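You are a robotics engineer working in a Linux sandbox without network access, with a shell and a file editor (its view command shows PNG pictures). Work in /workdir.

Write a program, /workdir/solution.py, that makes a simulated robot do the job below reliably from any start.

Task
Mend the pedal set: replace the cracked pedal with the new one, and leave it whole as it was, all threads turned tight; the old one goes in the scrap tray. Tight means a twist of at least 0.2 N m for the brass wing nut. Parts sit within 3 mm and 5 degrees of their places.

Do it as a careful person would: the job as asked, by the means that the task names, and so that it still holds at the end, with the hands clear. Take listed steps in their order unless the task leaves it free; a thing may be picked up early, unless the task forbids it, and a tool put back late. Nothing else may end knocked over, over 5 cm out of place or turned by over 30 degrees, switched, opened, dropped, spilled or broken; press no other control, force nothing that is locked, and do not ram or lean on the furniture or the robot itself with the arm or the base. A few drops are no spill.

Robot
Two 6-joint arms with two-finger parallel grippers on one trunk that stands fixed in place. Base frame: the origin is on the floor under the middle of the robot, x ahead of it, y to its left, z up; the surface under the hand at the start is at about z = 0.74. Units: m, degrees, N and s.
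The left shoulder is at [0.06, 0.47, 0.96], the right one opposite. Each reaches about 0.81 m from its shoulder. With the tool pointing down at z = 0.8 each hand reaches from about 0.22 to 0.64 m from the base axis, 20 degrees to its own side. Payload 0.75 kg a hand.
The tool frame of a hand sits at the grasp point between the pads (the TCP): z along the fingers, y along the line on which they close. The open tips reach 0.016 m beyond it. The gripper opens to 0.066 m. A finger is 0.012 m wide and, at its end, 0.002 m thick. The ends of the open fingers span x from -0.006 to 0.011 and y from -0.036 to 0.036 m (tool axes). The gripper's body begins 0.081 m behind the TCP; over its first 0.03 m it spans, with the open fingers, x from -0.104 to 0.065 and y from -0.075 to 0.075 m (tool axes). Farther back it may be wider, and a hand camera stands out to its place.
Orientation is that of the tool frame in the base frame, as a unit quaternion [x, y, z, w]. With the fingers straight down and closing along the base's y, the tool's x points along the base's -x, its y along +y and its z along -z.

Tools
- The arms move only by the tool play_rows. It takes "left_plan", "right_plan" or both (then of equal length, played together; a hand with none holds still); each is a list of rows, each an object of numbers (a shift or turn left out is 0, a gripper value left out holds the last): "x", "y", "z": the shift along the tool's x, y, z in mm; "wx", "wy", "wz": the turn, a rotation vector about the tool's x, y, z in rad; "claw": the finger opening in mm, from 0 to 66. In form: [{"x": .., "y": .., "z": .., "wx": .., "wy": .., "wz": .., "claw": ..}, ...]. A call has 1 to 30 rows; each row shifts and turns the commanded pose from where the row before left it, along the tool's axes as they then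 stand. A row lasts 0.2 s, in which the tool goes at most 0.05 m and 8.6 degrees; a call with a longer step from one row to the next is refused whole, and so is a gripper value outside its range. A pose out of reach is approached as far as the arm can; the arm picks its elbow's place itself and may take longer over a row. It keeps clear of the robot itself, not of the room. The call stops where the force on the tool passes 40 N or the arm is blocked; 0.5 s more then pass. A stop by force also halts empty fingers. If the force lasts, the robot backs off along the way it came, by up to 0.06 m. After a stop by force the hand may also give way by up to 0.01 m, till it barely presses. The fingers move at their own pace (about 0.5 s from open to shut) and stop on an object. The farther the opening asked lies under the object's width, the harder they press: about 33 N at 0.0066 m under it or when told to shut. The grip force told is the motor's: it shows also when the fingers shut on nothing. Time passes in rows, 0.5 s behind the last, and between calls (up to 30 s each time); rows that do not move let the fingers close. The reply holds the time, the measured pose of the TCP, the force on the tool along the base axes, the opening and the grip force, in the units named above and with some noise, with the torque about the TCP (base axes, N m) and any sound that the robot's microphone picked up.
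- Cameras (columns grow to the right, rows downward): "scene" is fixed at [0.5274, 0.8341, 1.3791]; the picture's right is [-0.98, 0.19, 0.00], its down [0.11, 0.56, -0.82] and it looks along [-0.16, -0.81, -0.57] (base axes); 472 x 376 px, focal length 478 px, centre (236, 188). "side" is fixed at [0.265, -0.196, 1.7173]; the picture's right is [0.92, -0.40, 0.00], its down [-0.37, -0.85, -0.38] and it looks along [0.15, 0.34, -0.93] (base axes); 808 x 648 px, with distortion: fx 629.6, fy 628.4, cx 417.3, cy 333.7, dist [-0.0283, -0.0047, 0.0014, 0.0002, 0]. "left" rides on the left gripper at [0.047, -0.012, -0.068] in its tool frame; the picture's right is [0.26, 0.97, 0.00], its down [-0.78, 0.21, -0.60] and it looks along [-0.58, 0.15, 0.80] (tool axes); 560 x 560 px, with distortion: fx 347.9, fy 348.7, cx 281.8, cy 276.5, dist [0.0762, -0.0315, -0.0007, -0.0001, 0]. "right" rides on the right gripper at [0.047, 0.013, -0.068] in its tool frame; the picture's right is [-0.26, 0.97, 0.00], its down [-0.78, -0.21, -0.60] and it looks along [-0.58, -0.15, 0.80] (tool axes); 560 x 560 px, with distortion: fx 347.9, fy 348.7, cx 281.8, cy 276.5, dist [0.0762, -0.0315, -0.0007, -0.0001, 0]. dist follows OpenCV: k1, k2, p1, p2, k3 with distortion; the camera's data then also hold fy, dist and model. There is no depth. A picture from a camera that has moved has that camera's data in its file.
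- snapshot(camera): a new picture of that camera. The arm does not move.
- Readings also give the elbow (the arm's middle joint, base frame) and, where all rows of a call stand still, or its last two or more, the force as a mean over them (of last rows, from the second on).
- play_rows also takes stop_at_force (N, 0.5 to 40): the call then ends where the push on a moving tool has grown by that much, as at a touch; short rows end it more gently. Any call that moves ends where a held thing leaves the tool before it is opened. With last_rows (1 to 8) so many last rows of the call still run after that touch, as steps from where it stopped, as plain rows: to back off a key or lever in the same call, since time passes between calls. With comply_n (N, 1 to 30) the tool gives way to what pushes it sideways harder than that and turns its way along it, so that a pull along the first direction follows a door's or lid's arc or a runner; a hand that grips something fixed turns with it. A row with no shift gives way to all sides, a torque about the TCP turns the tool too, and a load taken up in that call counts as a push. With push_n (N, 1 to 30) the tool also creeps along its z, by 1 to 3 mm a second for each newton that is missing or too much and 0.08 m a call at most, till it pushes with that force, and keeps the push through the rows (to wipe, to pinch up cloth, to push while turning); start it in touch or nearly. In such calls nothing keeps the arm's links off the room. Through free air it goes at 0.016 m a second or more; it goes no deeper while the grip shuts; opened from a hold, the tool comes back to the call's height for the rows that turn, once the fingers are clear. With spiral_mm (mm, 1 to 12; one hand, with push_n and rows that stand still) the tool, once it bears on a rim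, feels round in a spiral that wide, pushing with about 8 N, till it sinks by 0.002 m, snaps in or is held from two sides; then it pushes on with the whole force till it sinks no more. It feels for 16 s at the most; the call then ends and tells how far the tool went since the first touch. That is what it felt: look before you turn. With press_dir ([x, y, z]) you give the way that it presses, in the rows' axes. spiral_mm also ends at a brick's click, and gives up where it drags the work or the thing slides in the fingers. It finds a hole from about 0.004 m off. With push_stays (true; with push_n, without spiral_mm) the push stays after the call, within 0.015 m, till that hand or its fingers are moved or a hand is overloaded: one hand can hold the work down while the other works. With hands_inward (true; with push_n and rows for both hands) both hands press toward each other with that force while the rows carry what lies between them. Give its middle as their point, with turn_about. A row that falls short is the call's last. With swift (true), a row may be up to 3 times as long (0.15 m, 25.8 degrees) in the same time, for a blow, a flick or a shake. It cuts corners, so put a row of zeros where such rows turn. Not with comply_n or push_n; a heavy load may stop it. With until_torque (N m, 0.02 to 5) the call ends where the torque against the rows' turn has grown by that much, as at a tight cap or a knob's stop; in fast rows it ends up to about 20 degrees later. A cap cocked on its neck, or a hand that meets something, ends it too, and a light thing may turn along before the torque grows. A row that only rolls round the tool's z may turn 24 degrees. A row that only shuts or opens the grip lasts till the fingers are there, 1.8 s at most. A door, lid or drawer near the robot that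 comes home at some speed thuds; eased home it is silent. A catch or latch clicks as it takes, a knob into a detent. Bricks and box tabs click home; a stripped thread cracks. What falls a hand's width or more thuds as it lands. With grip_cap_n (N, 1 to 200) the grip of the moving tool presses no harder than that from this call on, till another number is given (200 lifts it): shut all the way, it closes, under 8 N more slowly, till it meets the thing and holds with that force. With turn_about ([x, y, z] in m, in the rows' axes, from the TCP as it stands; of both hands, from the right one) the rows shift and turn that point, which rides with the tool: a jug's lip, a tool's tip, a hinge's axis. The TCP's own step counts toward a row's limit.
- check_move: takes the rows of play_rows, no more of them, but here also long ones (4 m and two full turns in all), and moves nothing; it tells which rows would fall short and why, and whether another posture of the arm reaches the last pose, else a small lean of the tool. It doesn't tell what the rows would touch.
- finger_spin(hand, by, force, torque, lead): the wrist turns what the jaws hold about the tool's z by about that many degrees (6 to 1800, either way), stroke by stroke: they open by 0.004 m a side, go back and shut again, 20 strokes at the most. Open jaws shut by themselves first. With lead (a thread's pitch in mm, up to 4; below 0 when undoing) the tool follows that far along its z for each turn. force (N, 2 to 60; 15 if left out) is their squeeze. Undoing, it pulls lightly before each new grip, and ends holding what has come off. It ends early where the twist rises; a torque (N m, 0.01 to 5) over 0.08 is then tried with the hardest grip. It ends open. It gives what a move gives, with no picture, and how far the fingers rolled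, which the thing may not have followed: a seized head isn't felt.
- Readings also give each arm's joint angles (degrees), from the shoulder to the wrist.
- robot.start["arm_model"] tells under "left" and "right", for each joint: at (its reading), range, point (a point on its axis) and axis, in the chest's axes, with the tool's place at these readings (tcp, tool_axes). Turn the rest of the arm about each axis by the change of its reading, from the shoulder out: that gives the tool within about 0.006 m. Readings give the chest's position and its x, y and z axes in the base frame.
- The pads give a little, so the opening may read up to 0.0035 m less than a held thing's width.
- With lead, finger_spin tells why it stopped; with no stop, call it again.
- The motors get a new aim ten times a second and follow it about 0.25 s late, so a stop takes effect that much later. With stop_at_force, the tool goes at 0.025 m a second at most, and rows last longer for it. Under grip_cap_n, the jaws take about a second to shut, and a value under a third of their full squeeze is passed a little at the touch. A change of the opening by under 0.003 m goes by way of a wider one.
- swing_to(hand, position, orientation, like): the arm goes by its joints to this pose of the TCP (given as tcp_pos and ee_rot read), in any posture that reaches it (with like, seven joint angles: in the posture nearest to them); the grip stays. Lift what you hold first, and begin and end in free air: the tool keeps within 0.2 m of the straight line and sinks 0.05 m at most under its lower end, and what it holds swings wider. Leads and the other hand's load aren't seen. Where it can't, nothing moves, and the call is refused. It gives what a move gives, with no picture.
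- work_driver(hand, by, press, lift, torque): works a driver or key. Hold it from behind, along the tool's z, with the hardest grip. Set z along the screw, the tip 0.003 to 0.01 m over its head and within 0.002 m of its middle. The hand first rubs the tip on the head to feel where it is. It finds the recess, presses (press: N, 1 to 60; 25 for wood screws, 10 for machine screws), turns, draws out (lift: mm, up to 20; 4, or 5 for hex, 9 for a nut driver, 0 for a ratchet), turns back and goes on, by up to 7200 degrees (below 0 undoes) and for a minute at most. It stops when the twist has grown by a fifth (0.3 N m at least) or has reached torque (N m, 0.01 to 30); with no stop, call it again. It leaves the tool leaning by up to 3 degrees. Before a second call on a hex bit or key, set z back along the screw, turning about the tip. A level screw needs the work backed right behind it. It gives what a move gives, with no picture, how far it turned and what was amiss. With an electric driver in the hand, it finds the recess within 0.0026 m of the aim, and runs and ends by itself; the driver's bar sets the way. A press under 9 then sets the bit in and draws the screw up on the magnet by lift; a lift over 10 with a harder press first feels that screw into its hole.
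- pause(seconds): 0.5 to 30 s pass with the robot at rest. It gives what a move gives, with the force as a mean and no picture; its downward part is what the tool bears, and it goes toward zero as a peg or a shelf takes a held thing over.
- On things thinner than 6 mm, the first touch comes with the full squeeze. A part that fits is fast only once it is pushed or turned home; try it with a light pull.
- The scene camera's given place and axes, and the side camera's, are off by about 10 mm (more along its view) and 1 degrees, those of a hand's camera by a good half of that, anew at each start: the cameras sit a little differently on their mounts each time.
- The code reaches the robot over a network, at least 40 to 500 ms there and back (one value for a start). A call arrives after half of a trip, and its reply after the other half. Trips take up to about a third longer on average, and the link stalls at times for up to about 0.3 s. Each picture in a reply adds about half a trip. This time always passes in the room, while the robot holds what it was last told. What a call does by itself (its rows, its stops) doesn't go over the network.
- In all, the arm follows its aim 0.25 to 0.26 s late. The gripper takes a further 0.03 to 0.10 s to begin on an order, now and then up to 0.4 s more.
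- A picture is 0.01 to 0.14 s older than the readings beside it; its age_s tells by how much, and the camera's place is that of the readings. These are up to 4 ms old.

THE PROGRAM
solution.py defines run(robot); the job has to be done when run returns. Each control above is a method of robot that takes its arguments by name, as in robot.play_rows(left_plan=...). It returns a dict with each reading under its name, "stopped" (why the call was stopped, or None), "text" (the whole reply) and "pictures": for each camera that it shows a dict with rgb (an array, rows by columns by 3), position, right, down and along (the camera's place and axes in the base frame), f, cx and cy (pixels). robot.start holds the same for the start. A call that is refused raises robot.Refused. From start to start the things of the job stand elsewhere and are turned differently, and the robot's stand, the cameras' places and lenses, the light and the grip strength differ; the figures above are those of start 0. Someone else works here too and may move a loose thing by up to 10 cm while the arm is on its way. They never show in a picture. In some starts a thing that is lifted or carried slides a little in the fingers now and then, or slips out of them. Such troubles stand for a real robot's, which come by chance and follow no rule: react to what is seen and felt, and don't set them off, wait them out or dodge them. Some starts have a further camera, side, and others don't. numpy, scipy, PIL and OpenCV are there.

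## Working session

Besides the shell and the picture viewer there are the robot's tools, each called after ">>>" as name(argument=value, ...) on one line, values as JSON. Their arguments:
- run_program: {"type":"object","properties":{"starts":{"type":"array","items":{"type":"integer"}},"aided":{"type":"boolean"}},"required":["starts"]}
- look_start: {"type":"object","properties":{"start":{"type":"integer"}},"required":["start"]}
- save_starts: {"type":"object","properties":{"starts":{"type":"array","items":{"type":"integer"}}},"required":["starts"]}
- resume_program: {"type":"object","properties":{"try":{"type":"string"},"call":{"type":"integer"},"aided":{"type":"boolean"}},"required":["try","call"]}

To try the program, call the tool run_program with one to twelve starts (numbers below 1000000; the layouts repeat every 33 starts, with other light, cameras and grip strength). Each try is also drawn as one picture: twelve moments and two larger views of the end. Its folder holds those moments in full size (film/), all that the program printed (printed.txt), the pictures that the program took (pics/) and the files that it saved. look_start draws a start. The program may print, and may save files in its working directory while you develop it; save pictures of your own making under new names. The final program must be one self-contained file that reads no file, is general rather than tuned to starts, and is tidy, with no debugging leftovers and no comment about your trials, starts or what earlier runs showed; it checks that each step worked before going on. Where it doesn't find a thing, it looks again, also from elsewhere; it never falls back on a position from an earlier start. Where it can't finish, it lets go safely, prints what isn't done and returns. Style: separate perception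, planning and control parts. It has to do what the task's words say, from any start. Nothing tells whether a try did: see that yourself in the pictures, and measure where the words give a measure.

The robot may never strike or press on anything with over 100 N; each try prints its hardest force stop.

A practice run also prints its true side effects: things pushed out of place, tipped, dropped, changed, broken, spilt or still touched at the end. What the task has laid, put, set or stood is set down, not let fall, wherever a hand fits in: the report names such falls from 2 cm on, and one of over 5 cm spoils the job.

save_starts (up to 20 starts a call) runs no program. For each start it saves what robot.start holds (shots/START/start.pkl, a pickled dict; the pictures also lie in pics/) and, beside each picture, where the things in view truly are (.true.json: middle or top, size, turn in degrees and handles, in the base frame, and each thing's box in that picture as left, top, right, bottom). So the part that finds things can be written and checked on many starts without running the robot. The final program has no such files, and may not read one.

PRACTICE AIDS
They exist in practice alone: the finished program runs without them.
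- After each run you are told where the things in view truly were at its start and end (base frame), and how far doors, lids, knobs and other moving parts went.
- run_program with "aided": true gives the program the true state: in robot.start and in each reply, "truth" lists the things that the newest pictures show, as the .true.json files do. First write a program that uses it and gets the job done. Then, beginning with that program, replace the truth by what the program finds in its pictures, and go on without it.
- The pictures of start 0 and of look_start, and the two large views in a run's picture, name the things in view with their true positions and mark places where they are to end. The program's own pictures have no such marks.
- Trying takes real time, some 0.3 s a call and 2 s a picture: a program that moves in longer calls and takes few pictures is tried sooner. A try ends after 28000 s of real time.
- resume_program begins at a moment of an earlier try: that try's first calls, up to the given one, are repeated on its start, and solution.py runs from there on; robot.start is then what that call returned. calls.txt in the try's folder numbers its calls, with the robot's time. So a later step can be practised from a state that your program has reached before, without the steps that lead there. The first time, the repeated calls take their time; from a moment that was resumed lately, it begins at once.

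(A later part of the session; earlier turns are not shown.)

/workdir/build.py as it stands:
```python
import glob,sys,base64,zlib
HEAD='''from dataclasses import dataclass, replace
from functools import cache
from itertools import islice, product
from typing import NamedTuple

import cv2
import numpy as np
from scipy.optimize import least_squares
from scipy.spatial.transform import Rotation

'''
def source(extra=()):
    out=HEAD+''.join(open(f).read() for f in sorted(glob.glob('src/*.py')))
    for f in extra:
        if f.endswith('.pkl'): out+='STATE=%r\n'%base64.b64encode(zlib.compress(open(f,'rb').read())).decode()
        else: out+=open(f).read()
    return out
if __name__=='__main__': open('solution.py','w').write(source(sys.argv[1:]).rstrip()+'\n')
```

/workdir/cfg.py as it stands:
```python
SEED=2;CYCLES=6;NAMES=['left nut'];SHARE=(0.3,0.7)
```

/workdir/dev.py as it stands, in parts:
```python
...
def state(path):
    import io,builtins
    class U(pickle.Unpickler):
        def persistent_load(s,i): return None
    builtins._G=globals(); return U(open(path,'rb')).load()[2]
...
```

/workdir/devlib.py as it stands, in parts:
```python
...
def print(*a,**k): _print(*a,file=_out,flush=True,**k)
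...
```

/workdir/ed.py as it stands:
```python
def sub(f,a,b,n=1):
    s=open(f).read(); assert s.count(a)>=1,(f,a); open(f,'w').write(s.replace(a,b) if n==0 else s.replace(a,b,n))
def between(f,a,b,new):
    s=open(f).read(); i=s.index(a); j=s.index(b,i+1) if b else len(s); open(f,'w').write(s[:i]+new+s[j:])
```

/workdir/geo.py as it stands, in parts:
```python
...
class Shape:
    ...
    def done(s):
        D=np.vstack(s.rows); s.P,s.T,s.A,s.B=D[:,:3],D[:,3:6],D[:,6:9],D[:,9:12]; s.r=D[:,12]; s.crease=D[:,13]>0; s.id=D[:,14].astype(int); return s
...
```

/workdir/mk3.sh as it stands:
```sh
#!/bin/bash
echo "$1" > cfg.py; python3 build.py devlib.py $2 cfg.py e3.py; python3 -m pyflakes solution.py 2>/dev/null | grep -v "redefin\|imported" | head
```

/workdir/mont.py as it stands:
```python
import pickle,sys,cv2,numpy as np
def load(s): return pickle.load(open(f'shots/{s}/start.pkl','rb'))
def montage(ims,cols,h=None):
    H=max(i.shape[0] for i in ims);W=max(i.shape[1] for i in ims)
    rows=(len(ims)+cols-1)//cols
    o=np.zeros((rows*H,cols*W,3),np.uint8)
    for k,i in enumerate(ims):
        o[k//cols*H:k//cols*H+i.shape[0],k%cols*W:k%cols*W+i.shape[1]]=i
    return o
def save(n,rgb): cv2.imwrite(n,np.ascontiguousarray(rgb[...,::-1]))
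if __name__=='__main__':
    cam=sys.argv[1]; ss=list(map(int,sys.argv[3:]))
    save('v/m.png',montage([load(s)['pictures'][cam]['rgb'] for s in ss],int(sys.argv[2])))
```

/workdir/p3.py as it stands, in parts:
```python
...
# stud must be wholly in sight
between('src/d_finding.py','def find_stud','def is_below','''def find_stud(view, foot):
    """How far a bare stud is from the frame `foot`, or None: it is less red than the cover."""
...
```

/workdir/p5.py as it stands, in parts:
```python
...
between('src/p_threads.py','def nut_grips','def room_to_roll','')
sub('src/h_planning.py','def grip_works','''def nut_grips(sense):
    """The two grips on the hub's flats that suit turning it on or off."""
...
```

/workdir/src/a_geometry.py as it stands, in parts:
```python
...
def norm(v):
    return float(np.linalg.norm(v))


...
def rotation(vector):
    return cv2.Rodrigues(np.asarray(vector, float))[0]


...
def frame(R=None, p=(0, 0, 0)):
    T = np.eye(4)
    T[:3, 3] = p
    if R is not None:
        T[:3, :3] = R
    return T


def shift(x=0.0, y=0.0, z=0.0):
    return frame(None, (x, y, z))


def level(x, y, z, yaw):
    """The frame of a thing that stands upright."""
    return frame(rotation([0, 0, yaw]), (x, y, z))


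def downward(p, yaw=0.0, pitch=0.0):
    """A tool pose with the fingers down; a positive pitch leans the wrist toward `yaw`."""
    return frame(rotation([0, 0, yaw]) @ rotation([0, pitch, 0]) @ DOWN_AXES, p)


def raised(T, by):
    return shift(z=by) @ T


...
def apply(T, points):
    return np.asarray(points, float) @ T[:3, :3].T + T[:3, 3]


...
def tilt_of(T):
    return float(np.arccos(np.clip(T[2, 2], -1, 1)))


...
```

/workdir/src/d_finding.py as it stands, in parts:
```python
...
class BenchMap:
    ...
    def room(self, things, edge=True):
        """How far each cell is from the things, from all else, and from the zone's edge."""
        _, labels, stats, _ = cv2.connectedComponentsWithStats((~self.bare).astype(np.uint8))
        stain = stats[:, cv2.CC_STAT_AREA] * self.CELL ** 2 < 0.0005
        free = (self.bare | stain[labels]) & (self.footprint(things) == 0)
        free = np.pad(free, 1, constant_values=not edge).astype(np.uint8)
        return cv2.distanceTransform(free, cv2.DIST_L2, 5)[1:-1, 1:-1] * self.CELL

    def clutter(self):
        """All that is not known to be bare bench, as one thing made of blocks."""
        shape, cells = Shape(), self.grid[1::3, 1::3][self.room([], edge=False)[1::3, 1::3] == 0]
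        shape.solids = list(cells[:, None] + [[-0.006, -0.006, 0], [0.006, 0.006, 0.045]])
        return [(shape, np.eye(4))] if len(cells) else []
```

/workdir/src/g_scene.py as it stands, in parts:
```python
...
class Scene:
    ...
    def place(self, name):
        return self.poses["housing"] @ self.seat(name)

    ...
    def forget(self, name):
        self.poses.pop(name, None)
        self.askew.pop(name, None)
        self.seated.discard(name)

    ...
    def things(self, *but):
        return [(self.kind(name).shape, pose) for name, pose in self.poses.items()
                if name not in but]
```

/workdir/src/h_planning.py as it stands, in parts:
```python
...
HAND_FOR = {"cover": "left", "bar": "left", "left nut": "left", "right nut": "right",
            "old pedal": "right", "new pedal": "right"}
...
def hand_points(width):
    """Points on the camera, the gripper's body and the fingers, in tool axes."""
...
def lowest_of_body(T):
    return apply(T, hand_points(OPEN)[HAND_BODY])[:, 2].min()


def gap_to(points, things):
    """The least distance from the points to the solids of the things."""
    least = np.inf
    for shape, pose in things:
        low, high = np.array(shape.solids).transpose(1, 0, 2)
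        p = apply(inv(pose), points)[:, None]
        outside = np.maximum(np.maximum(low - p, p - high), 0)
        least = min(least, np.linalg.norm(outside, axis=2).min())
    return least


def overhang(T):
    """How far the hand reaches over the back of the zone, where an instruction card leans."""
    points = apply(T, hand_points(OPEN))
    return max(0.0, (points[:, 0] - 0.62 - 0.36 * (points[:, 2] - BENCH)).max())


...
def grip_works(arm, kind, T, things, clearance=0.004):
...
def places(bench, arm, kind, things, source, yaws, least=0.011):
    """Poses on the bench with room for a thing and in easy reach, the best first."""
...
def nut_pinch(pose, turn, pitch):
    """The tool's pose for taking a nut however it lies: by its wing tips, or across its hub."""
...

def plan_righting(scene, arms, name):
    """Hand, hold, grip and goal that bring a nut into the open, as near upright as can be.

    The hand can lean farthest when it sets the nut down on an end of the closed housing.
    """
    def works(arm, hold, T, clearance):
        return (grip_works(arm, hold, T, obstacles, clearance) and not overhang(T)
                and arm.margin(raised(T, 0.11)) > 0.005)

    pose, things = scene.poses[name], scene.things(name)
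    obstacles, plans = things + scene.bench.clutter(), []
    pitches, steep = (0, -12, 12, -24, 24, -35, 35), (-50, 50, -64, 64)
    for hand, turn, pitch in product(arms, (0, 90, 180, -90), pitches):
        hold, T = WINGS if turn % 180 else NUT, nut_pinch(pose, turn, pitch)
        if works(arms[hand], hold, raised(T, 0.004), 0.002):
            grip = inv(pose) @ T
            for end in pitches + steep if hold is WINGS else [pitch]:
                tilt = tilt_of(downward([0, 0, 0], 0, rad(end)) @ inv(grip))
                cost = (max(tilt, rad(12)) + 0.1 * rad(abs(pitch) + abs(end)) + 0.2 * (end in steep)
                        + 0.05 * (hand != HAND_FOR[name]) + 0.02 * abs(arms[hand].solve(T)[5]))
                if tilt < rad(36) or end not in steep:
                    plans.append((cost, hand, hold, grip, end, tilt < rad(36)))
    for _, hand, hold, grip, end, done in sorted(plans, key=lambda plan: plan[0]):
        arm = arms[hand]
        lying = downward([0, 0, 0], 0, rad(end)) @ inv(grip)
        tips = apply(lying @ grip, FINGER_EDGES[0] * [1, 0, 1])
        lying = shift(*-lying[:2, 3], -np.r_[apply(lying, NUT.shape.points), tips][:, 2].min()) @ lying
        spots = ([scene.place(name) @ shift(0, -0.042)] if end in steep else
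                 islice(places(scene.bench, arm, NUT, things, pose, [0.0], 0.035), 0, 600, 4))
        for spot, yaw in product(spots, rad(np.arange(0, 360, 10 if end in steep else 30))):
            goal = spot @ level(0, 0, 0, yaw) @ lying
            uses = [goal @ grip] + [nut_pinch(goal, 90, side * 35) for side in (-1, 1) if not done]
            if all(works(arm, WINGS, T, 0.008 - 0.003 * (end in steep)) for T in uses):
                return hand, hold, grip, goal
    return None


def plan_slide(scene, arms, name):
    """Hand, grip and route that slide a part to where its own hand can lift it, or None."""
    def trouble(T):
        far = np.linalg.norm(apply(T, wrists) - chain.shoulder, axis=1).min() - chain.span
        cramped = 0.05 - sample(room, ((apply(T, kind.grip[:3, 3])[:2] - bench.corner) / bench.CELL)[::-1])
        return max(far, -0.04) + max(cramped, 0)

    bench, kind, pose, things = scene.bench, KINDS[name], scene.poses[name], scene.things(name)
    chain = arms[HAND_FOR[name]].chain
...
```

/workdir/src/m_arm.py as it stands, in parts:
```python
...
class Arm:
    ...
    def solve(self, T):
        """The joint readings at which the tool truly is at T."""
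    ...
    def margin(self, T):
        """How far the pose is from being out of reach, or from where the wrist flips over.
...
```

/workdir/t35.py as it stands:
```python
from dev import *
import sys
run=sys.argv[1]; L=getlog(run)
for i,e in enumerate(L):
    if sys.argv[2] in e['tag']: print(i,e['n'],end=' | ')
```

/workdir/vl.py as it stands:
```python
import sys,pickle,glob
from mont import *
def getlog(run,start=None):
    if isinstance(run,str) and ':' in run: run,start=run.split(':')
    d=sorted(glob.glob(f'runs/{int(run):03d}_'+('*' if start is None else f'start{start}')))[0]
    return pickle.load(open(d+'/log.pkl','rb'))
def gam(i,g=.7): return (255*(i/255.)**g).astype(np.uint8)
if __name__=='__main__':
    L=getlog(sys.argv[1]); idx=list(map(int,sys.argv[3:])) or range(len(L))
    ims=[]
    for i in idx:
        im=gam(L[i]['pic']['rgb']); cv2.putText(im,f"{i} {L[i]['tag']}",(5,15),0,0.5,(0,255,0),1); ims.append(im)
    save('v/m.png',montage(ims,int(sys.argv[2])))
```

```bash
cd /workdir && cat > t40.py <<'E'
from dev import *
J=state('runs/032_start8/state_4.pkl'); S=J.scene; H=J.hands; S.__dict__.setdefault('holds',{})
for A in H.arms.values(): A.blocked=[]
name='left nut'; A=H.arms['left']; S.forget(name); things=S.things(name); ob=things+S.bench.clutter()
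T=level(.46,.272,0,1)@frame(rotation([rad(120),0,0])); T=raised(T,BENCH-apply(T,NUT.shape.points)[:,2].min())
sp=list(islice(places(S.bench,A,NUT,things,T,[0.],.035),0,600,4)); print(len(sp),[ (s[:2,3]*1e3).round() for s in sp[:30]])
for s in sp[:2]:
  for yaw in range(0,180,30):
    g=s@level(0,0,0,rad(yaw))@frame(rotation([rad(120),0,0])); g=raised(g,BENCH-apply(g,NUT.shape.points)[:,2].min())
    for side in(-1,1):
        U=nut_pinch(g,90,side*35); print(yaw,side,'low %.3f gap %.3f m %.3f %.3f oh %.3f'%(lowest_of_body(U)-BENCH,gap_to(apply(U,hand_points(.054)),ob),A.margin(U),A.margin(raised(U,.11)),overhang(U)),np.degrees(A.solve(U)).round())
im=(S.bench.room(things,edge=False)*3000).clip(0,255).astype(np.uint8); save('v/m.png',cv2.resize(np.dstack([im]*3)[::-1,::-1],None,fx=4,fy=4,interpolation=0))
E
python3 t40.py
```

```text
75 [array([463., 268.]), array([479., 268.]), array([463., 300.]), array([479., 300.]), array([495., 292.]), array([415., 284.]), array([431., 316.]), array([399., 268.]), array([415., 316.]), array([399., 300.]), array([495., 340.]), array([383., 252.]), array([511., 316.]), array([367., 284.]), array([367., 300.]), array([511., 284.]), array([351., 252.]), array([511., 268.]), array([359., 364.]), array([351., 380.]), array([527., 276.]), array([543., 324.]), array([543., 292.]), array([503., 196.]), array([559., 308.]), array([551., 260.]), array([535., 212.]), array([551., 228.]), array([575., 276.]), array([527., 172.])]
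0 -1 low 0.019 gap 0.000 m 0.033 0.055 oh 0.000 [ 40.  54.  71. -26.  81. 138.]
0 1 low 0.022 gap 0.000 m 0.033 0.060 oh 0.000 [ 13.  39. 104.  55.  43.  57.]
30 -1 low 0.019 gap 0.000 m 0.015 0.034 oh 0.000 [ 34.  63.  52. -15.  97. 154.]
30 1 low 0.022 gap 0.000 m -0.011 0.023 oh 0.000 [ 17.  33. 117.  83.  23.  58.]
60 -1 low 0.019 gap 0.004 m -0.001 0.000 oh 0.000 [ 27.  68.  41.  -2. 106. 175.]
60 1 low 0.022 gap 0.000 m -0.032 0.006 oh 0.000 [  25.   31.  122.  -18.   -8. -168.]
90 -1 low 0.019 gap 0.033 m 0.011 0.028 oh 0.000 [  20.   64.   48.   12.  100. -163.]
90 1 low 0.022 gap 0.000 m -0.018 0.017 oh 0.000 [ 34.  33. 118. -93.  19. -60.]
120 -1 low 0.019 gap 0.001 m 0.028 0.051 oh 0.000 [  14.   56.   66.   24.   85. -145.]
120 1 low 0.022 gap 0.000 m 0.023 0.051 oh 0.000 [ 40.  37. 108. -60.  39. -63.]
150 -1 low 0.019 gap 0.002 m 0.047 0.073 oh 0.000 [  10.   46.   87.   37.   65. -133.]
150 1 low 0.022 gap 0.000 m 0.052 0.079 oh 0.000 [ 40.  44.  92. -41.  59. -55.]
0 -1 low 0.019 gap 0.000 m 0.028 0.050 oh 0.000 [ 38.  56.  66. -27.  83. 136.]
0 1 low 0.022 gap 0.000 m 0.038 0.064 oh 0.000 [ 12.  40. 100.  53.  45.  60.]
30 -1 low 0.019 gap 0.005 m 0.007 0.022 oh 0.000 [ 33.  67.  44. -15. 101. 152.]
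30 1 low 0.022 gap 0.000 m -0.006 0.026 oh 0.000 [ 16.  35. 113.  78.  24.  63.]
60 -1 low 0.019 gap 0.020 m -0.008 0.002 oh 0.000 [ 26.  74.  28.  -2. 112. 174.]
60 1 low 0.022 gap 0.000 m -0.028 0.008 oh 0.000 [  24.   33.  118.  -28.   -7. -159.]
90 -1 low 0.019 gap 0.035 m 0.001 0.014 oh 0.000 [  20.   69.   38.   12.  105. -162.]
90 1 low 0.022 gap 0.000 m -0.015 0.018 oh 0.000 [ 33.  34. 115. -89.  18. -65.]
120 -1 low 0.019 gap 0.010 m 0.022 0.043 oh 0.000 [  14.   59.   60.   24.   88. -144.]
120 1 low 0.022 gap 0.000 m 0.024 0.052 oh 0.000 [ 38.  39. 104. -59.  39. -66.]
150 -1 low 0.019 gap 0.002 m 0.043 0.067 oh 0.000 [  10.   49.   82.   36.   68. -131.]
150 1 low 0.022 gap 0.000 m 0.049 0.075 oh 0.000 [ 39.  46.  89. -41.  60. -57.]
```

View /workdir/v/m.png

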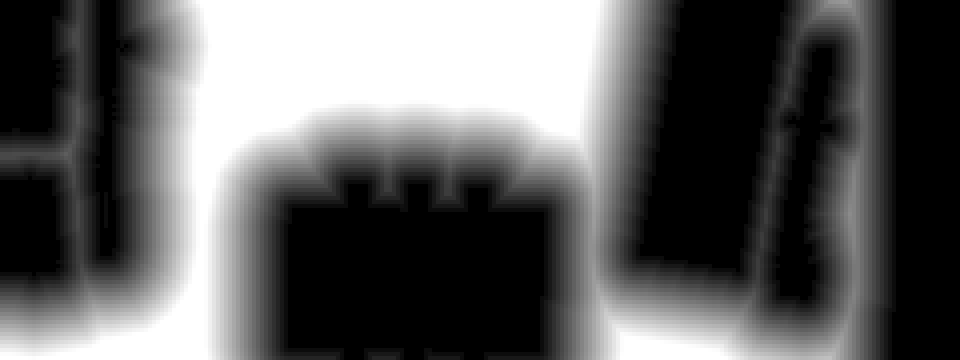

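```bash
cd /workdir && python3 - <<'E'
from ed import *
between('src/h_planning.py','def plan_righting','def plan_slide','''def plan_righting(scene, arms, name):
    """Hand, hold, grip and goal that stand a fallen nut up, or else lay it where that can be done.

    The hand can lean farthest when it sets the nut down on an end of the closed housing.
    """
    def works(arm, hold, T, clearance):
        return (not overhang(T) and grip_works(arm, hold, T, obstacles, clearance)
                and arm.margin(raised(T, 0.11)) > 0.005)

    def handy(arm, goal):
        pinches = (nut_pinch(goal, turn, pitch) for turn in (90, -90) for pitch in (-35, 35))
        return any(T[:2, 2] @ goal[:2, 2] < 0.05 and works(arm, WINGS, T, 0.008) for T in pinches)

    pose, things = scene.poses[name], scene.things(name)
    obstacles, plans = things + scene.bench.clutter(), []
    pitches, steep = (0, -12, 12, -24, 24, -35, 35), (-50, 50, -64, 64)
    for hand, turn, pitch in product(arms, (0, 90, 180, -90), pitches):
        hold, T = WINGS if turn % 180 else NUT, nut_pinch(pose, turn, pitch)
        if works(arms[hand], hold, raised(T, 0.004), 0.002):
            for end in pitches + steep if hold is WINGS else [pitch]:
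                lying = downward([0, 0, 0], 0, rad(end)) @ inv(T) @ pose
                tilt = tilt_of(lying)
                cost = (max(tilt, rad(12)) + 0.2 * (end in steep) if tilt < rad(34)
                        else 1 + abs(tilt - min(tilt_of(pose), rad(125))) + (hold is NUT))
                cost += 0.1 * rad(abs(pitch) + abs(end)) + 0.05 * (hand != HAND_FOR[name])
                if tilt < rad(34) or end not in steep:
                    plans.append((cost, hand, hold, inv(pose) @ T, end, lying))
    for _, hand, hold, grip, end, lying in sorted(plans, key=lambda plan: plan[0])[:30]:
        arm, tips = arms[hand], apply(lying @ grip, FINGER_EDGES[0] * [1, 0, 1])
        lying = shift(*-lying[:2, 3], -np.r_[apply(lying, NUT.shape.points), tips][:, 2].min()) @ lying
        spots = ([scene.place(name) @ shift(0, -0.042)] if end in steep else
                 islice(places(scene.bench, arm, NUT, things, pose, [0.0], 0.035), 0, 300, 6))
        for spot, yaw in product(spots, rad(np.arange(0, 360, 10 if end in steep else 30))):
            goal = spot @ level(0, 0, 0, yaw) @ lying
            if (works(arm, WINGS, goal @ grip, 0.005 if end in steep else 0.008)
                    and (tilt_of(goal) < rad(34) or handy(arm, goal))):
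                return hand, hold, grip, goal
    return None


''')
sub('src/h_planning.py',"""    least = np.inf
    for shape, pose in things:
        low, high = np.array(shape.solids).transpose(1, 0, 2)
        p = apply(inv(pose), points)[:, None]
        outside = np.maximum(np.maximum(low - p, p - high), 0)
        least = min(least, np.linalg.norm(outside, axis=2).min())
    return least""","""    least = 0.05
    for shape, pose in things:
        p, solids = apply(inv(pose), points), np.asarray(shape.solids)
        near = ((solids[:, 0] < p.max(0) + least) & (solids[:, 1] > p.min(0) - least)).all(1)
        outside = np.maximum(solids[near, 0] - p[:, None], p[:, None] - solids[near, 1]).clip(0)
        least = np.linalg.norm(outside, axis=2).min(initial=least)
    return least""")
sub('src/h_planning.py','"""The least distance from the points to the solids of the things."""','"""The least distance from the points to the solids of the things, up to 0.05 m."""')
sub('src/d_finding.py',"shape.solids = list(cells[:, None] + [[-0.006, -0.006, 0], [0.006, 0.006, 0.045]])","shape.solids = cells[:, None] + [[-0.006, -0.006, 0], [0.006, 0.006, 0.045]]")
E
timeout 250 python3 t39.py; sed -n 1,60p dry.py
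```

```text
[460. 272.] 120: [l W 120>120 p0,0 z751 0s] [l W 120>21 p35,64 z814 0s] UP
[354. 348.] 92: [l W 92>4 p24,64 z812 0s] UP
[455. 336.] 180: [l W 180>121 p35,24 z753 1s] [l W 120>21 p35,64 z814 0s] UP
[511. 348.] 120: [l W 120>21 p35,64 z814 0s] UP
[497. 239.] 92: [l W 92>28 p0,64 z815 0s] UP
[382. 355.] 180: [l W 180>133 p35,12 z754 2s] [l W 120>21 p35,64 z814 0s] UP
[403. 293.] 120: [l W 120>120 p0,0 z751 0s] [l W 120>21 p35,64 z814 0s] UP
[373. 328.] 92: [l W 92>16 p12,64 z814 0s] UP
[456. 288.] 180: [l W 180>132 p24,24 z756 2s] [l W 120>21 p35,64 z814 0s] UP
[518. 330.] 120: [l W 120>120 p0,0 z751 0s] [l W 120>21 p35,64 z814 0s] UP
[469. 288.] 92: [l W 92>22 p35,35 z742 0s] UP
[474. 308.] 180: [l W 180>121 p35,24 z753 1s] [l W 120>21 p35,64 z814 0s] UP
import sys,time
from t17 import *
import dev
class Fake:
    def __init__(s,st): s.start=st
LOG=[]; ROUTES=[[]]; import os; STOP=int(os.environ.get('STOP',99))
def follow(self,way,lead=1.0,**o):
    for q in way:
        lim=self.chain.limits
        if (q<lim[:,0]).any() or (q>lim[:,1]).any(): LOG.append('LIMIT %s'%np.degrees(q).round())
        if abs(q-self.joints).max()>rad(30): LOG.append('JUMP %s %s'%(np.degrees(self.joints).round(),np.degrees(q).round()))
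        self.joints=q
Arm.follow=follow
def claw(s,w): s.load=None; s.width=max(w,s.exp)
Arm.claw=claw
Arm.roll=lambda s,a,**o:s.follow([s.joints+np.eye(6)[5]*a*s.chain.roll_sense*k/8 for k in range(1,9)])
Arm.relax=lambda s:None
def play(s,rows,**o):
    s.n=getattr(s,'n',0)+1; s.stopped=None; s.torque=np.array([0,0,.1 if o else .9]); s.roll(sum(r.get('wz',0) for r in rows))
    if o and s.n>2: s.stopped='t'
Arm.play=play
def look(self,arm,T=None):
    if T is not None: arm.travel(T)
Hands.look=look
def still(self,arm,name): arm.exp=KINDS[name].width; return True
Arm.exp=0
Hands.still_there=still
dev.aim=lambda h,a:None
Hands.agree=lambda s,n,b:s.seek(s.use('left'),n)
Hands.map_bench=lambda s:None
Arm.look=lambda s:None
dev.find_dragged=lambda v,k,e:e
dev.is_below=lambda *a:True
dev.dull_slots=lambda *a:[]
def setup(s,edit=None):
    st=load(s); tr=truth(s); J=Job(Fake(st)); P=dict(housing=tr['H'],tray=tr['T']); P['new pedal']=tr['P']
    if edit: edit(P)
    J.scene.bench=BenchMap({8:.3,31:.2}.get(s,tr['T'][0,3]-.225))
    g=J.scene.bench.grid; ty=round((tr['T'][1,3]+.002)/.05)*.05-.002 if s not in(8,31) else -.302; tx=tr['T'][0,3]
    card=max(.63,max(apply(P[n],KINDS[n].shape.corners)[...,0].max() for n in ('housing','new pedal'))+.02)
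    J.scene.bench.bare=(g[...,1]>ty-.095)&(g[...,1]<ty+.74)&~((abs(g[...,1]-ty-.696)<.014)&(abs(g[...,0]-tx)<.13))&(g[...,0]<card)
    def seek(self,arm,name):
        T=self.scene.poses.setdefault(name,P.get(name)); n=len(list(islice(overviews(arm,apply(T,KINDS[name].shape.corners).reshape(-1,3),.29),2)))
        if n<2: LOG.append('FEW VIEWS %s %d'%(name,n))
        return T
    def calibrate(self,arm,name):
        V=calibration_views(arm,apply(self.seek(arm,name),[0,0,.04])); 
        if len(V)<6: LOG.append('CAL %d'%len(V))
        for T in V: arm.travel(T)
        return []
    Hands.seek=seek; Hands.calibrate=calibrate; dev.right_way_round=lambda v,h:h; dev.tarnished_slot=lambda v,h:.06
    return J
def picture(J,ims):
    b=J.scene.bench; im=np.dstack([b.bare*120+60]*3).astype(np.uint8)
    im[b.footprint([(HOUSING.shape,T) for T in ROUTES[-1]])>0]=(120,120,200); im[b.footprint([(HOUSING.shape,J.home)])>0]=(150,150,220); im[b.footprint([(PEDAL.shape,J.p0)])>0]=(150,220,220)
    for (n,T),c in zip(J.scene.poses.items(),[(130,70,30),(200,30,30),(255,220,0),(255,0,255),(0,0,255),(170,100,50),(255,255,200),(0,90,0)]): im[b.footprint([(KINDS[n].shape,T)])>0]=c
    im=cv2.resize(np.ascontiguousarray(im[::-1,::-1]),None,fx=1.25,fy=1.25,interpolation=cv2.INTER_NEAREST); ims.append(np.pad(im,((2,2),(2,2),(0,0))))
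if __name__=='__main__':
    ims=[]; S=list(map(int,sys.argv[1:])) or range(33); dev.DEBUG=len(S)==1
    for s in S:
```

```bash
cd /workdir && ./mk3.sh "SEED=2;CYCLES=5;NAMES=['left nut'];SHARE=(0.3,0.7)" runs/032_start8/state_4.pkl
```

```text
(no output)
```

>>> resume_program(try="032_start8", call=299)

```text
start 8: the program ran to its end; ended at 1674 s after 519 calls; force stops 0; side effects: none; picture: runs/035_start8/film.png
truly, at the start (base frame, m): pedal housing middle [0.539, 0.15, 0.783], turned -84.0 degrees; left pedal middle [0.503, 0.213, 0.779], turned -84.0 degrees; middle pedal middle [0.51, 0.147, 0.779], turned -84.0 degrees; new pedal middle [0.542, -0.055, 0.75], turned -103.0 degrees; housing cover middle [0.539, 0.15, 0.815], turned -84.0 degrees; brass wing nut middle [0.548, 0.244, 0.822], turned -84.0 degrees; brass wing nut middle [0.567, 0.06, 0.822], turned -84.0 degrees; cracked pedal middle [0.516, 0.081, 0.779], turned -84.0 degrees; brass scrap top [0.55, -0.214, 0.744], turned 81.0 degrees; hammer rest rail middle [0.532, 0.392, 0.748], turned -1.0 degrees; felt hammer head middle [0.439, 0.465, 0.779], turned -90.0 degrees; felt hammer head middle [0.439, 0.497, 0.779], turned -90.0 degrees; felt hammer head middle [0.439, 0.529, 0.779], turned -90.0 degrees; scrap tray middle [0.55, -0.214, 0.754], turned 81.0 degrees; head rack middle [0.435, 0.545, 0.761], turned -90.0 degrees
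truly, at the end (base frame, m): pedal housing middle [0.383, 0.083, 0.783], turned -91.0 degrees; left pedal middle [0.354, 0.15, 0.779], turned -91.0 degrees; middle pedal middle [0.353, 0.084, 0.779], turned -91.0 degrees; new pedal middle [0.491, -0.308, 0.75], turned -100.0 degrees; housing cover middle [0.383, 0.083, 0.815], turned -91.0 degrees; brass wing nut middle [0.376, 0.404, 0.749], turned -90.0 degrees; brass wing nut middle [0.399, -0.009, 0.822], turned -91.0 degrees; cracked pedal middle [0.352, 0.017, 0.779], turned -91.0 degrees; brass scrap top [0.55, -0.214, 0.744], turned 81.0 degrees; felt hammer head middle [0.439, 0.465, 0.779], turned -90.0 degrees; felt hammer head middle [0.439, 0.497, 0.779], turned -90.0 degrees; felt hammer head middle [0.439, 0.529, 0.779], turned -90.0 degrees; head rack middle [0.435, 0.545, 0.761], turned -90.0 degrees; hammer rest rail middle [0.532, 0.392, 0.748], turned -1.0 degrees; felt hammer head middle [0.439, 0.561, 0.779], turned -90.0 degrees; felt hammer head middle [0.439, 0.593, 0.779], turned -90.0 degrees
truly, parts that move: white mailer left front ear turns from 90 (shut) to 0 (open) degrees: -0 at the start, -0 to -0 on the way, -0 at the end; white mailer left inner wall turns from 90 (shut) to 0 (open) degrees: 0 at the start, 0 to 0 on the way, 0 at the end; white mailer left wall top turns from 90 (shut) to 0 (open) degrees: 0 at the start, 0 to 0 on the way, 0 at the end; white mailer left outer wall turns from 90 (shut) to 0 (open) degrees: -0 at the start, -0 to -0 on the way, -0 at the end; white mailer front wall turns from 90 (shut) to 0 (open) degrees: 0 at the start, 0 to 0 on the way, 0 at the end; white mailer left back ear turns from 90 (shut) to 0 (open) degrees: 0 at the start,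 0 to 0 on the way, 0 at the end
done 818 t 1674
```

```bash
cd /workdir; cat runs/035_start8/trace.txt | cut -c1-150 | grep -v "held firm\|CHECK\|recheck" | head -150
```

```text
== c0leftnut call 299 t 583 cpu 1
 seek left nut True (array([375.1 , 404.47]), '89.5', '1.00')
  reach left nut [-0.17  0.01  0.45  1.75 -1.44  2.96]
  width 0.0116
  [321] heard: thud
  TRAP left nut [397.34 296.88 887.83]
again: the left nut has slipped away
  fallen [399.2  295.92 738.51] -30 1 0.97 238 [0.99 0.93 0.99] 13 next 0.72
  fallen [399.14 295.76 738.5 ] -30 1 0.97 401 [0.99 0.93 0.99 0.98 0.97] 18 next 0.77
 seek left nut True (array([399.38, 295.07]), '-30.2', '1.00')
  reach left nut [-0.46  0.25  0.41 -1.81 -2.93  1.78]
  width 0.012
  lay left nut [-0.01 -2.34 -0.03 -7.36  5.93 -3.4 ] [-7.6  3.2  8.5]
== c1leftnut call 355 t 690 cpu 18
 seek left nut True (array([372.8 , 404.93]), '-90.5', '1.00')
  reach left nut [-0.39  0.39 -0.55 -1.54 -3.72  4.55]
  width 0.0122
  [374] heard: thud
  TRAP left nut [375.93 319.44 888.52]
again: the left nut has slipped away
  fallen [309.01 375.59 738.72] 45 8 0.70 167 [0.68 0.67 0.74] 7 next 0.68
  fallen [311.01 373.26 750.92] -142 125 0.92 259 [0.97 0.95 0.89 0.89 0.9 ] 4 next 0.63
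 righting left True [125.23 125.23 180.   180.  ] [351.  372.  753.1]
  track freely 0.82 n 51 [  0.98  -0.27   0.34 -17.71   5.22  -5.34] [ 0.34  0.58  0.35 14.88  6.64 17.26]
  reach left nut [-0.92  0.35 -0.05 -2.67 -1.49 -1.32]
  width 0.0364
  lay left nut [ 1.15  1.46  0.46 -2.99  2.29  5.68] [-2.1 -0.1  6.4]
  fallen [352.03 371.04 749.79] -30 121 0.96 177 [1.   0.91 0.98] 3 next 0.70
  fallen [352.04 371.19 749.92] -30 120 0.96 292 [1.   0.89 0.97 0.93 1.  ] 5 next 0.74
 righting left True [120.1  21.1 145.  116. ] [359.66 175.19 814.34]
  track freely 0.69 n 58 [ -0.18   0.24  -0.86 -21.11   0.23  -1.47] [ 0.34  0.53  0.34 13.9   6.71 17.67]
  reach left nut [-0.59 -0.39 -0.55  0.54 -2.8  -0.98]
  width 0.0364
  lay left nut [ -1.04  -0.45   1.11 -12.24   0.48  -2.62] [-3.7  2.6  7. ]
  fallen [359.34 176.19 812.21] 108 0 0.94 219 [0.95 0.93 0.93] 9 next 0.72
  fallen [359.12 175.95 812.23] -71 1 0.95 372 [0.99 0.95 0.91 0.92 0.98] 13 next 0.68
 lift left [ 0.    0.   -0.    0.03 -0.17  0.39] [0.38 0.4 ] -90.0
  track freely 0.95 n 80 [-0.57 -0.37  0.56 -5.17  9.9  11.58] [ 0.45  0.34  0.64  7.57 10.38  4.17]
  reach left nut [-0.06  0.81  0.22 -2.22 -1.14 -0.16]
  width 0.0117
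  lay left nut [-0.44 -0.4  -0.35  0.49  0.64  9.37] [-6.9  1.2  6.7]
 seek left nut True (array([374.88, 404.87]), '-89.2', '1.00')
== c2leftnut call 478 t 954 cpu 63
 seek left nut True (array([374.89, 404.91]), '-89.2', '1.00')
  reach left nut [-1.02 -0.62  0.05  1.76 -1.42  1.56]
  width 0.012
  [498] heard: thud
  TRAP left nut [376.94 305.11 891.12]
again: the left nut has slipped away
  fallen [384.71 263.72 750.01] -133 118 0.97 179 [1.   0.95 0.95] 4 next 0.60
  fallen [384.46 263.73 750.51] -134 118 0.97 303 [0.98 0.98 0.95 0.95 1.  ] 7 next 0.60
 righting left True [118.1 118.1 180.  180. ] [383.   292.   750.85]
  track freely 0.77 n 48 [ 0.44  0.74 -0.46  3.36  0.41 -3.86] [ 0.34  0.59  0.34 16.44  5.98 18.27]
  reach left nut [ 0.49  0.24  0.1  -2.92 -0.18  0.02]
  width 0.0365
  lay left nut [ 0.44  2.51  0.46 -7.28  7.66 -0.28] [-7.6  4.1 10.6]
  fallen [384.99 292.93 749.66] 90 120 0.97 178 [1.  1.  0.9] 7 next 0.67
  fallen [384.75 292.88 749.98] 90 120 0.97 295 [1.   1.   0.93 0.95 0.97] 9 next 0.60
 righting left True [120.25  21.25 145.   116.  ] [359.66 175.19 814.36]
  track freely 0.69 n 58 [ -0.2    1.17  -0.41  16.56 -39.3   -2.43] [ 0.34  0.55  0.34 10.62  6.34 17.91]
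  reach left nut [-0.62  0.02 -1.39  1.62 -1.4  -0.31]
  width 0.0362
  lay left nut [ 0.35  1.65  0.91  1.85 -1.45  2.98] [-4.9  4.   5.7]
  fallen [360.49 176.96 812.12] -75 1 0.93 217 [0.91 0.96 0.92] 11 next 0.69
  fallen [360.24 176.8  812.15] 106 0 0.92 366 [0.92 0.93 0.91 0.88 0.99] 15 next 0.70
 lift left [ 0.    0.   -0.    0.24  0.05 -2.74] [0.38 0.4 ] -90.0
  track freely 0.94 n 80 [  0.35   0.24   0.72 -11.42  -8.66   0.84] [ 0.38  0.34  0.7   7.66 13.76  4.13]
  reach left nut [ 0.    0.53 -0.04 -0.59 -0.25  0.52]
  width 0.0119
  lay left nut [ 0.29 -0.17  0.97  0.21  0.92 -0.2 ] [1.  0.7 7.3]
 seek left nut True (array([375.39, 403.71]), '-90.2', '1.00')
== c3leftnut call 616 t 1243 cpu 110
 seek left nut True (array([374.88, 403.53]), '-90.2', '1.00')
  reach left nut [ 0.18 -0.54 -0.05  2.62  2.08 -2.82]
  width 0.0121
  [634] heard: thud
  TRAP left nut [405.03 264.13 888.84]
again: the left nut has slipped away
  fallen [408.78 263.82 737.61] -85 2 0.99 239 [0.99 0.99 1.  ] 11 next 0.81
  fallen [408.67 263.7  738.18] -85 2 0.98 395 [0.99 0.99 1.   0.94 0.96] 18 next 0.77
 seek left nut True (array([408.79, 263.07]), '-84.6', '1.00')
  reach left nut [-0.55  0.59 -0.3  -5.53 -1.54 -1.81]
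  width 0.0118
  lay left nut [-0.1   1.75 -0.41  4.85 -2.24 -0.25] [ 1.1 -0.3  4.3]
== c4leftnut call 668 t 1346 cpu 128
 seek left nut True (array([377.15, 405.17]), '-89.9', '1.00')
  reach left nut [ 1.34  0.82 -0.65 -3.32  2.34 -2.77]
  width 0.012
  [689] heard: thud
  TRAP left nut [402.43 267.11 893.92]
again: the left nut has slipped away
  fallen [335.83 350.11 751.11] -146 120 0.89 162 [0.92 0.85 0.89] 1 next 0.80
  fallen [335.19 349.96 751.2 ] -147 120 0.92 281 [0.92 0.81 0.92 0.97 0.97] 4 next 0.69
 righting left True [119.84 119.84 180.   180.  ] [351.   348.   751.26]
  track freely 0.74 n 46 [ 0.83  0.32 -0.02 -1.56  1.53 -3.55] [ 0.34  0.58  0.34 16.54  6.33 18.11]
  reach left nut [-0.52 -0.7   0.39 -1.17  0.9   5.27]
  width 0.0369
  lay left nut [ 1.45  1.15 -0.4  -0.8   1.55  3.55] [-6.3  2.1  6.5]
  fallen [352.92 347.91 749.64] 1 119 0.95 173 [0.98 0.9  0.97] 8 next 0.61
  fallen [352.65 347.89 749.65] 0 119 0.93 284 [0.97 0.89 0.95 0.92 0.95] 9 next 0.60
 righting left True [118.76  19.76 145.   116.  ] [359.66 175.19 814.2 ]
  track freely 0.65 n 55 [ -0.04   2.37   0.66   1.05 -16.41  -5.44] [ 0.34  0.57  0.35 11.96  6.36 17.42]
  reach left nut [ 0.44 -0.03 -0.85  6.6   0.18  5.41]
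  width 0.0087
again: the left nut has slipped away
  fallen [357.7  355.99 745.01] 32 88 0.90 189 [0.82 0.96 0.92] 5 next 0.67
  fallen [357.84 356.26 745.04] 32 90 0.86 302 [0.85 0.94 0.9  0.75 0.86] 8 next 0.56
 righting left True [ 90.28  20.28 145.   145.  ] [359.   356.   742.25]
  track freely 0.83 n 70 [ -0.83   2.32   0.95 -16.78  -2.3    1.06] [ 0.33  0.39  0.4  10.48  8.48 10.37]
  reach left nut [-0.19 -0.27  0.71  1.17  2.66  2.22]
  width 0.0001
again: the left nut has slipped away
  fallen [350.62 360.67 737.42] 44 1 0.95 241 [0.92 0.95 0.98] 11 next 0.76
  fallen [350.48 360.51 737.89] 45 1 0.95 398 [0.91 0.91 0.98 0.97 0.96] 18 next 0.78
 seek left nut True (array([350.21, 360.66]), '44.7', '1.00')
  reach left nut [-0.61  0.43 -0.34 -2.61 -0.19  3.19]
  width 0.0116
  lay left nut [ 0.95 -0.02 -0.14 -1.26  3.43 -1.47] [-6.2  2.   6. ]
```

```bash
cd /workdir
for r in runs/030_start*; do echo $r; sed -n '/== put_in_bar/,/CHECKPOINT 10/p' $r/trace.txt | grep "above\|  at\|ends\|home\|down" | cut -c1-110 | awk '{ if ($1=="down") printf "%s ", $2; else print }'; echo; done | head -150
```

```text
runs/030_start10
   above [ 0.1  -0.02  2.37  1.37  3.54  5.88]
     at [ 0.11 -0.22 -5.27 -0.74 -3.48 -1.83] [ 2.9 -2.5  3.8]
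     at [ 0.11 -0.22 -5.27 -0.74 -3.48 -1.83] [ 2.9 -2.5  3.8]
   ends [-9.27 -8.89] [-7.2  9.5  0.1]
29.1 18.3 7.0 2.5 2.3    home [-0.4  -0.17  2.01  0.01 -0.15  4.41]

runs/030_start11
   above [-0.3  -0.    3.5  -4.13 -3.88  5.72]
     at [-0.09  0.97 -1.33  0.15  0.31  0.05] [-7.7 10.5  5.9]
     at [ 0.72  0.67 -7.43  5.78  0.25 -2.72] [ 10.5 -16.3  -4.8]
   ends [-7.13 -6.27] [ 1.4 -3.9 -7. ]
33.1 28.8 16.5 6.4 -1.0    home [-0.07 -1.29 -1.81  0.27 -1.28 -0.01]

runs/030_start16

runs/030_start18
   above [0.11 0.16 3.28 1.89 1.05 2.58]
     at [-0.3  -0.57 -2.57 -0.13 -3.24 -5.72] [-0.5  0.5  2.3]
     at [-0.28 -0.38 -5.55  0.33  7.84  4.5 ] [ 10.8 -15.2  -2.7]
   ends [ -8.72 -10.37] [  8.2 -13.2  -3.1]
26.5 20.2 8.5 -1.2    home [ 0.93  1.45 -0.71 -0.68  1.46 -1.34]

runs/030_start19
   above [-0.1   0.58  3.28 -1.44  4.8  -1.76]
     at [-1.53  0.28 -5.83  1.34 -0.94  6.25] [ 5.3 -4.2  5. ]
     at [-1.53  0.28 -5.83  1.34 -0.94  6.25] [ 5.3 -4.2  5. ]
   ends [-6.1  -5.17] [-10.7  15.5   2. ]
33.0 32.6 24.1 20.0    home [ 1.2  -1.38 11.46  4.74  1.12 42.26]

runs/030_start20
   above [-0.49  0.46  2.43  0.85  2.16  0.62]
     at [-0.72  0.68 -6.   -0.44  3.66  1.11] [1.9 0.2 2.9]
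     at [-0.72  0.68 -6.   -0.44  3.66  1.11] [1.9 0.2 2.9]
   ends [-7.27 -6.2 ] [ 0.9 -1.3  3.2]
30.3 25.3 15.7 5.0 -0.0    home [-0.87  0.39 -1.2  -0.6   0.39 -1.28]

runs/030_start21
   above [ 1.09  0.97  3.66  4.86 -6.24  0.52]
     at [ 0.26  0.65 -1.45  3.47 -4.79 -2.38] [-1.7 -0.1  2.8]
     at [ 0.27 -0.55 -4.38 -2.13  0.92 -2.37] [ 11.5 -16.6  -3.7]
   ends [-6.88 -7.24] [-1.2  0.8  0.9]
32.3 26.5 15.8 6.0 -0.3    home [-0.67  0.06 -0.13 -0.03  0.05 -0.36]

runs/030_start22
   above [ 0.35  0.02  3.49 -0.65  0.73 -1.06]
     at [ 0.94  1.04  0.32  6.24 -3.6   5.02] [ 1.6 -1.2  9.2]
     at [ 0.8   0.51  0.27  2.15 -7.74 -0.43] [  8.2 -11.8  -0.3]
   ends [-8.29 -8.17] [-0.7  1.   1. ]
28.0 17.5 6.8 -0.5    home [-0.38  1.6  -0.55 -0.23  1.6  -0.32]

runs/030_start23

runs/030_start24

runs/030_start25
   above [-1.45  0.58  1.78  0.68  3.36 -3.57]
     at [-0.08  1.01 -6.23  2.18 -0.85  7.66] [-1.1  4.2  3.8]
     at [-0.08  1.01 -6.23  2.18 -0.85  7.66] [-1.1  4.2  3.8]
   ends [-13.28  -0.64] [ 0.2 -1.   4.9]
   ends [-6.39 -7.09] [ 4.7 -7.3 -4.6]
30.5 26.0 15.5 4.9 -0.2    home [-0.45  0.02 -0.39  0.05  0.02 -0.02]

runs/030_start8
   above [ 0.59  0.09  3.07 -1.3  -3.35 -0.37]
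     at [-0.47  0.14 -3.93 -1.33 -0.53 -0.38] [ 1.3 -2.   3.5]
     at [-0.47  0.14 -3.93 -1.33 -0.53 -0.38] [ 1.3 -2.   3.5]
   ends [-10.4   -9.51] [0.6 0.1 3.6]
26.5 16.5 6.9 0.4    home [-0.28  0.15  0.43 -0.86  0.18  1.09]
```

```bash
cd /workdir && for s in 19 25 10 11; do echo $s; sed -n '/== put_in_bar/,/CHECKPOINT 10/p' runs/030_start$s/trace.txt | grep -A12 "above" | cut -c1-180| head -13; done; python3 t35.py 30:19 put_in_bar
```

```text
19
   above [-0.1   0.58  3.28 -1.44  4.8  -1.76]
     at [-1.53  0.28 -5.83  1.34 -0.94  6.25] [ 5.3 -4.2  5. ]
     at [-1.53  0.28 -5.83  1.34 -0.94  6.25] [ 5.3 -4.2  5. ]
  held firm 0.99 73 [ 0.12  0.15 -0.22 -0.2   8.33  2.32] slid 0.99 75 [-0.08  0.14 -0.02 -0.75 15.61  1.42] 
   ends [-6.1  -5.17] [-10.7  15.5   2. ]
   down 33.0 [1.7 0.1 6.5]
   down 32.6 [-2.   4.  10.7]
   down 24.1 [-1.4  3.8 15.5]
   down 20.0 [-3.4  6.3 22.1]
  held firm 0.36 24 [-0.07 -0.1  -0.31  0.23 -1.17  4.19] slid 0.87 58 [ -1.64  -0.25  -6.88  -0.2  163.01 -12.48] SLID
   home [ 1.2  -1.38 11.46  4.74  1.12 42.26]
   ease [ 0.05 -0.64 -3.02] [-7.3 13.2  5.8]
  held firm 0.33 22 [-0.02  0.09  1.82  1.89 -0.65  9.97] slid 0.90 57 [  1.48  -0.12  -1.95   1.22 174.32   2.09] SLID
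25
   above [-1.45  0.58  1.78  0.68  3.36 -3.57]
     at [-0.08  1.01 -6.23  2.18 -0.85  7.66] [-1.1  4.2  3.8]
     at [-0.08  1.01 -6.23  2.18 -0.85  7.66] [-1.1  4.2  3.8]
  held firm 0.57 46 [ 0.02 -0.01 -3.53 -0.09 -4.6  -3.79] slid 0.95 76 [  0.55  -0.04  -0.34   0.1  -69.31  -4.84] SLID
   ends [-13.28  -0.64] [ 0.2 -1.   4.9]
  held firm 0.96 77 [ 0.   -0.02 -0.03  0.46  0.05 -4.38] slid 0.98 79 [-0.27 -0.02  0.05  0.16  0.91 -4.33] 
   ends [-6.39 -7.09] [ 4.7 -7.3 -4.6]
   down 30.5 [ 1.  -2.7  3. ]
   down 26.0 [ 1.  -2.3  2.9]
   down 15.5 [ 0.6 -2.   3.9]
   down 4.9 [ 0.3 -1.8  3.1]
   down -0.2 [ 0.9 -1.2  5.9]
  held firm 0.97 78 [ 0.04 -0.    0.05 -0.3   2.83  0.28] slid 0.98 79 [-0.23 -0.    0.08 -0.33  6.83  0.09] 
10
   above [ 0.1  -0.02  2.37  1.37  3.54  5.88]
     at [ 0.11 -0.22 -5.27 -0.74 -3.48 -1.83] [ 2.9 -2.5  3.8]
     at [ 0.11 -0.22 -5.27 -0.74 -3.48 -1.83] [ 2.9 -2.5  3.8]
  held firm 0.95 80 [-0.03 -0.1  -0.05  0.62  4.32 -1.21] slid 0.95 81 [ 0.1  -0.1   0.03  0.66  6.43 -1.26] 
   ends [-9.27 -8.89] [-7.2  9.5  0.1]
   down 29.1 [-0.9  2.4  2.7]
   down 18.3 [ 1.2 -1.   3.1]
   down 7.0 [ 3.2 -0.6  3.4]
   down 2.5 [ 3.1 -3.6  7.4]
   down 2.3 [ 3.7 -1.9 11.4]
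  held firm 0.86 71 [ 0.19 -0.11 -0.87  1.67  9.21 -1.78] slid 0.93 74 [ 3.78 -0.15 -1.09  1.44  6.27  0.13] 
   home [-0.4  -0.17  2.01  0.01 -0.15  4.41]
CHECKPOINT 10 call 494
11
   above [-0.3  -0.    3.5  -4.13 -3.88  5.72]
     at [-0.09  0.97 -1.33  0.15  0.31  0.05] [-7.7 10.5  5.9]
     at [ 0.72  0.67 -7.43  5.78  0.25 -2.72] [ 10.5 -16.3  -4.8]
  held firm 0.95 82 [-0.25  0.05  0.18 -1.9  -3.54 -1.18] slid 0.95 83 [-2.1   0.08  0.36 -0.94 -2.42 -1.38] 
   ends [-7.13 -6.27] [ 1.4 -3.9 -7. ]
   down 33.1 [ 0.9 -2.9  4.3]
   down 28.8 [-0.1 -3.9  2.9]
   down 16.5 [ 0.3 -3.8  3.1]
   down 6.4 [ 1.2 -2.6  3.1]
   down -1.0 [ 2.8 -5.   5. ]
  held firm 0.96 82 [-0.11  0.04 -0.13 -1.19  0.42 -0.05] slid 0.99 86 [-2.31  0.06  0.12 -0.3   6.85 -1.16] 
   home [-0.07 -1.29 -1.81  0.27 -1.28 -0.01]
CHECKPOINT 10 call 809
57 438 | 58 440 | 59 443 | 60 453 | 61 455 | 62 457 | 63 460 | 64 470 | 65 473 | 66 479 | 67 486 | 68 488 | 69 490 | 70 492 | 71 494 | 72 497 | 73 499 | 74 501 | 75 503 | 76 506 | 77 508 | 78 511 | 79 513 | 80 517 | 81 518 | 
```

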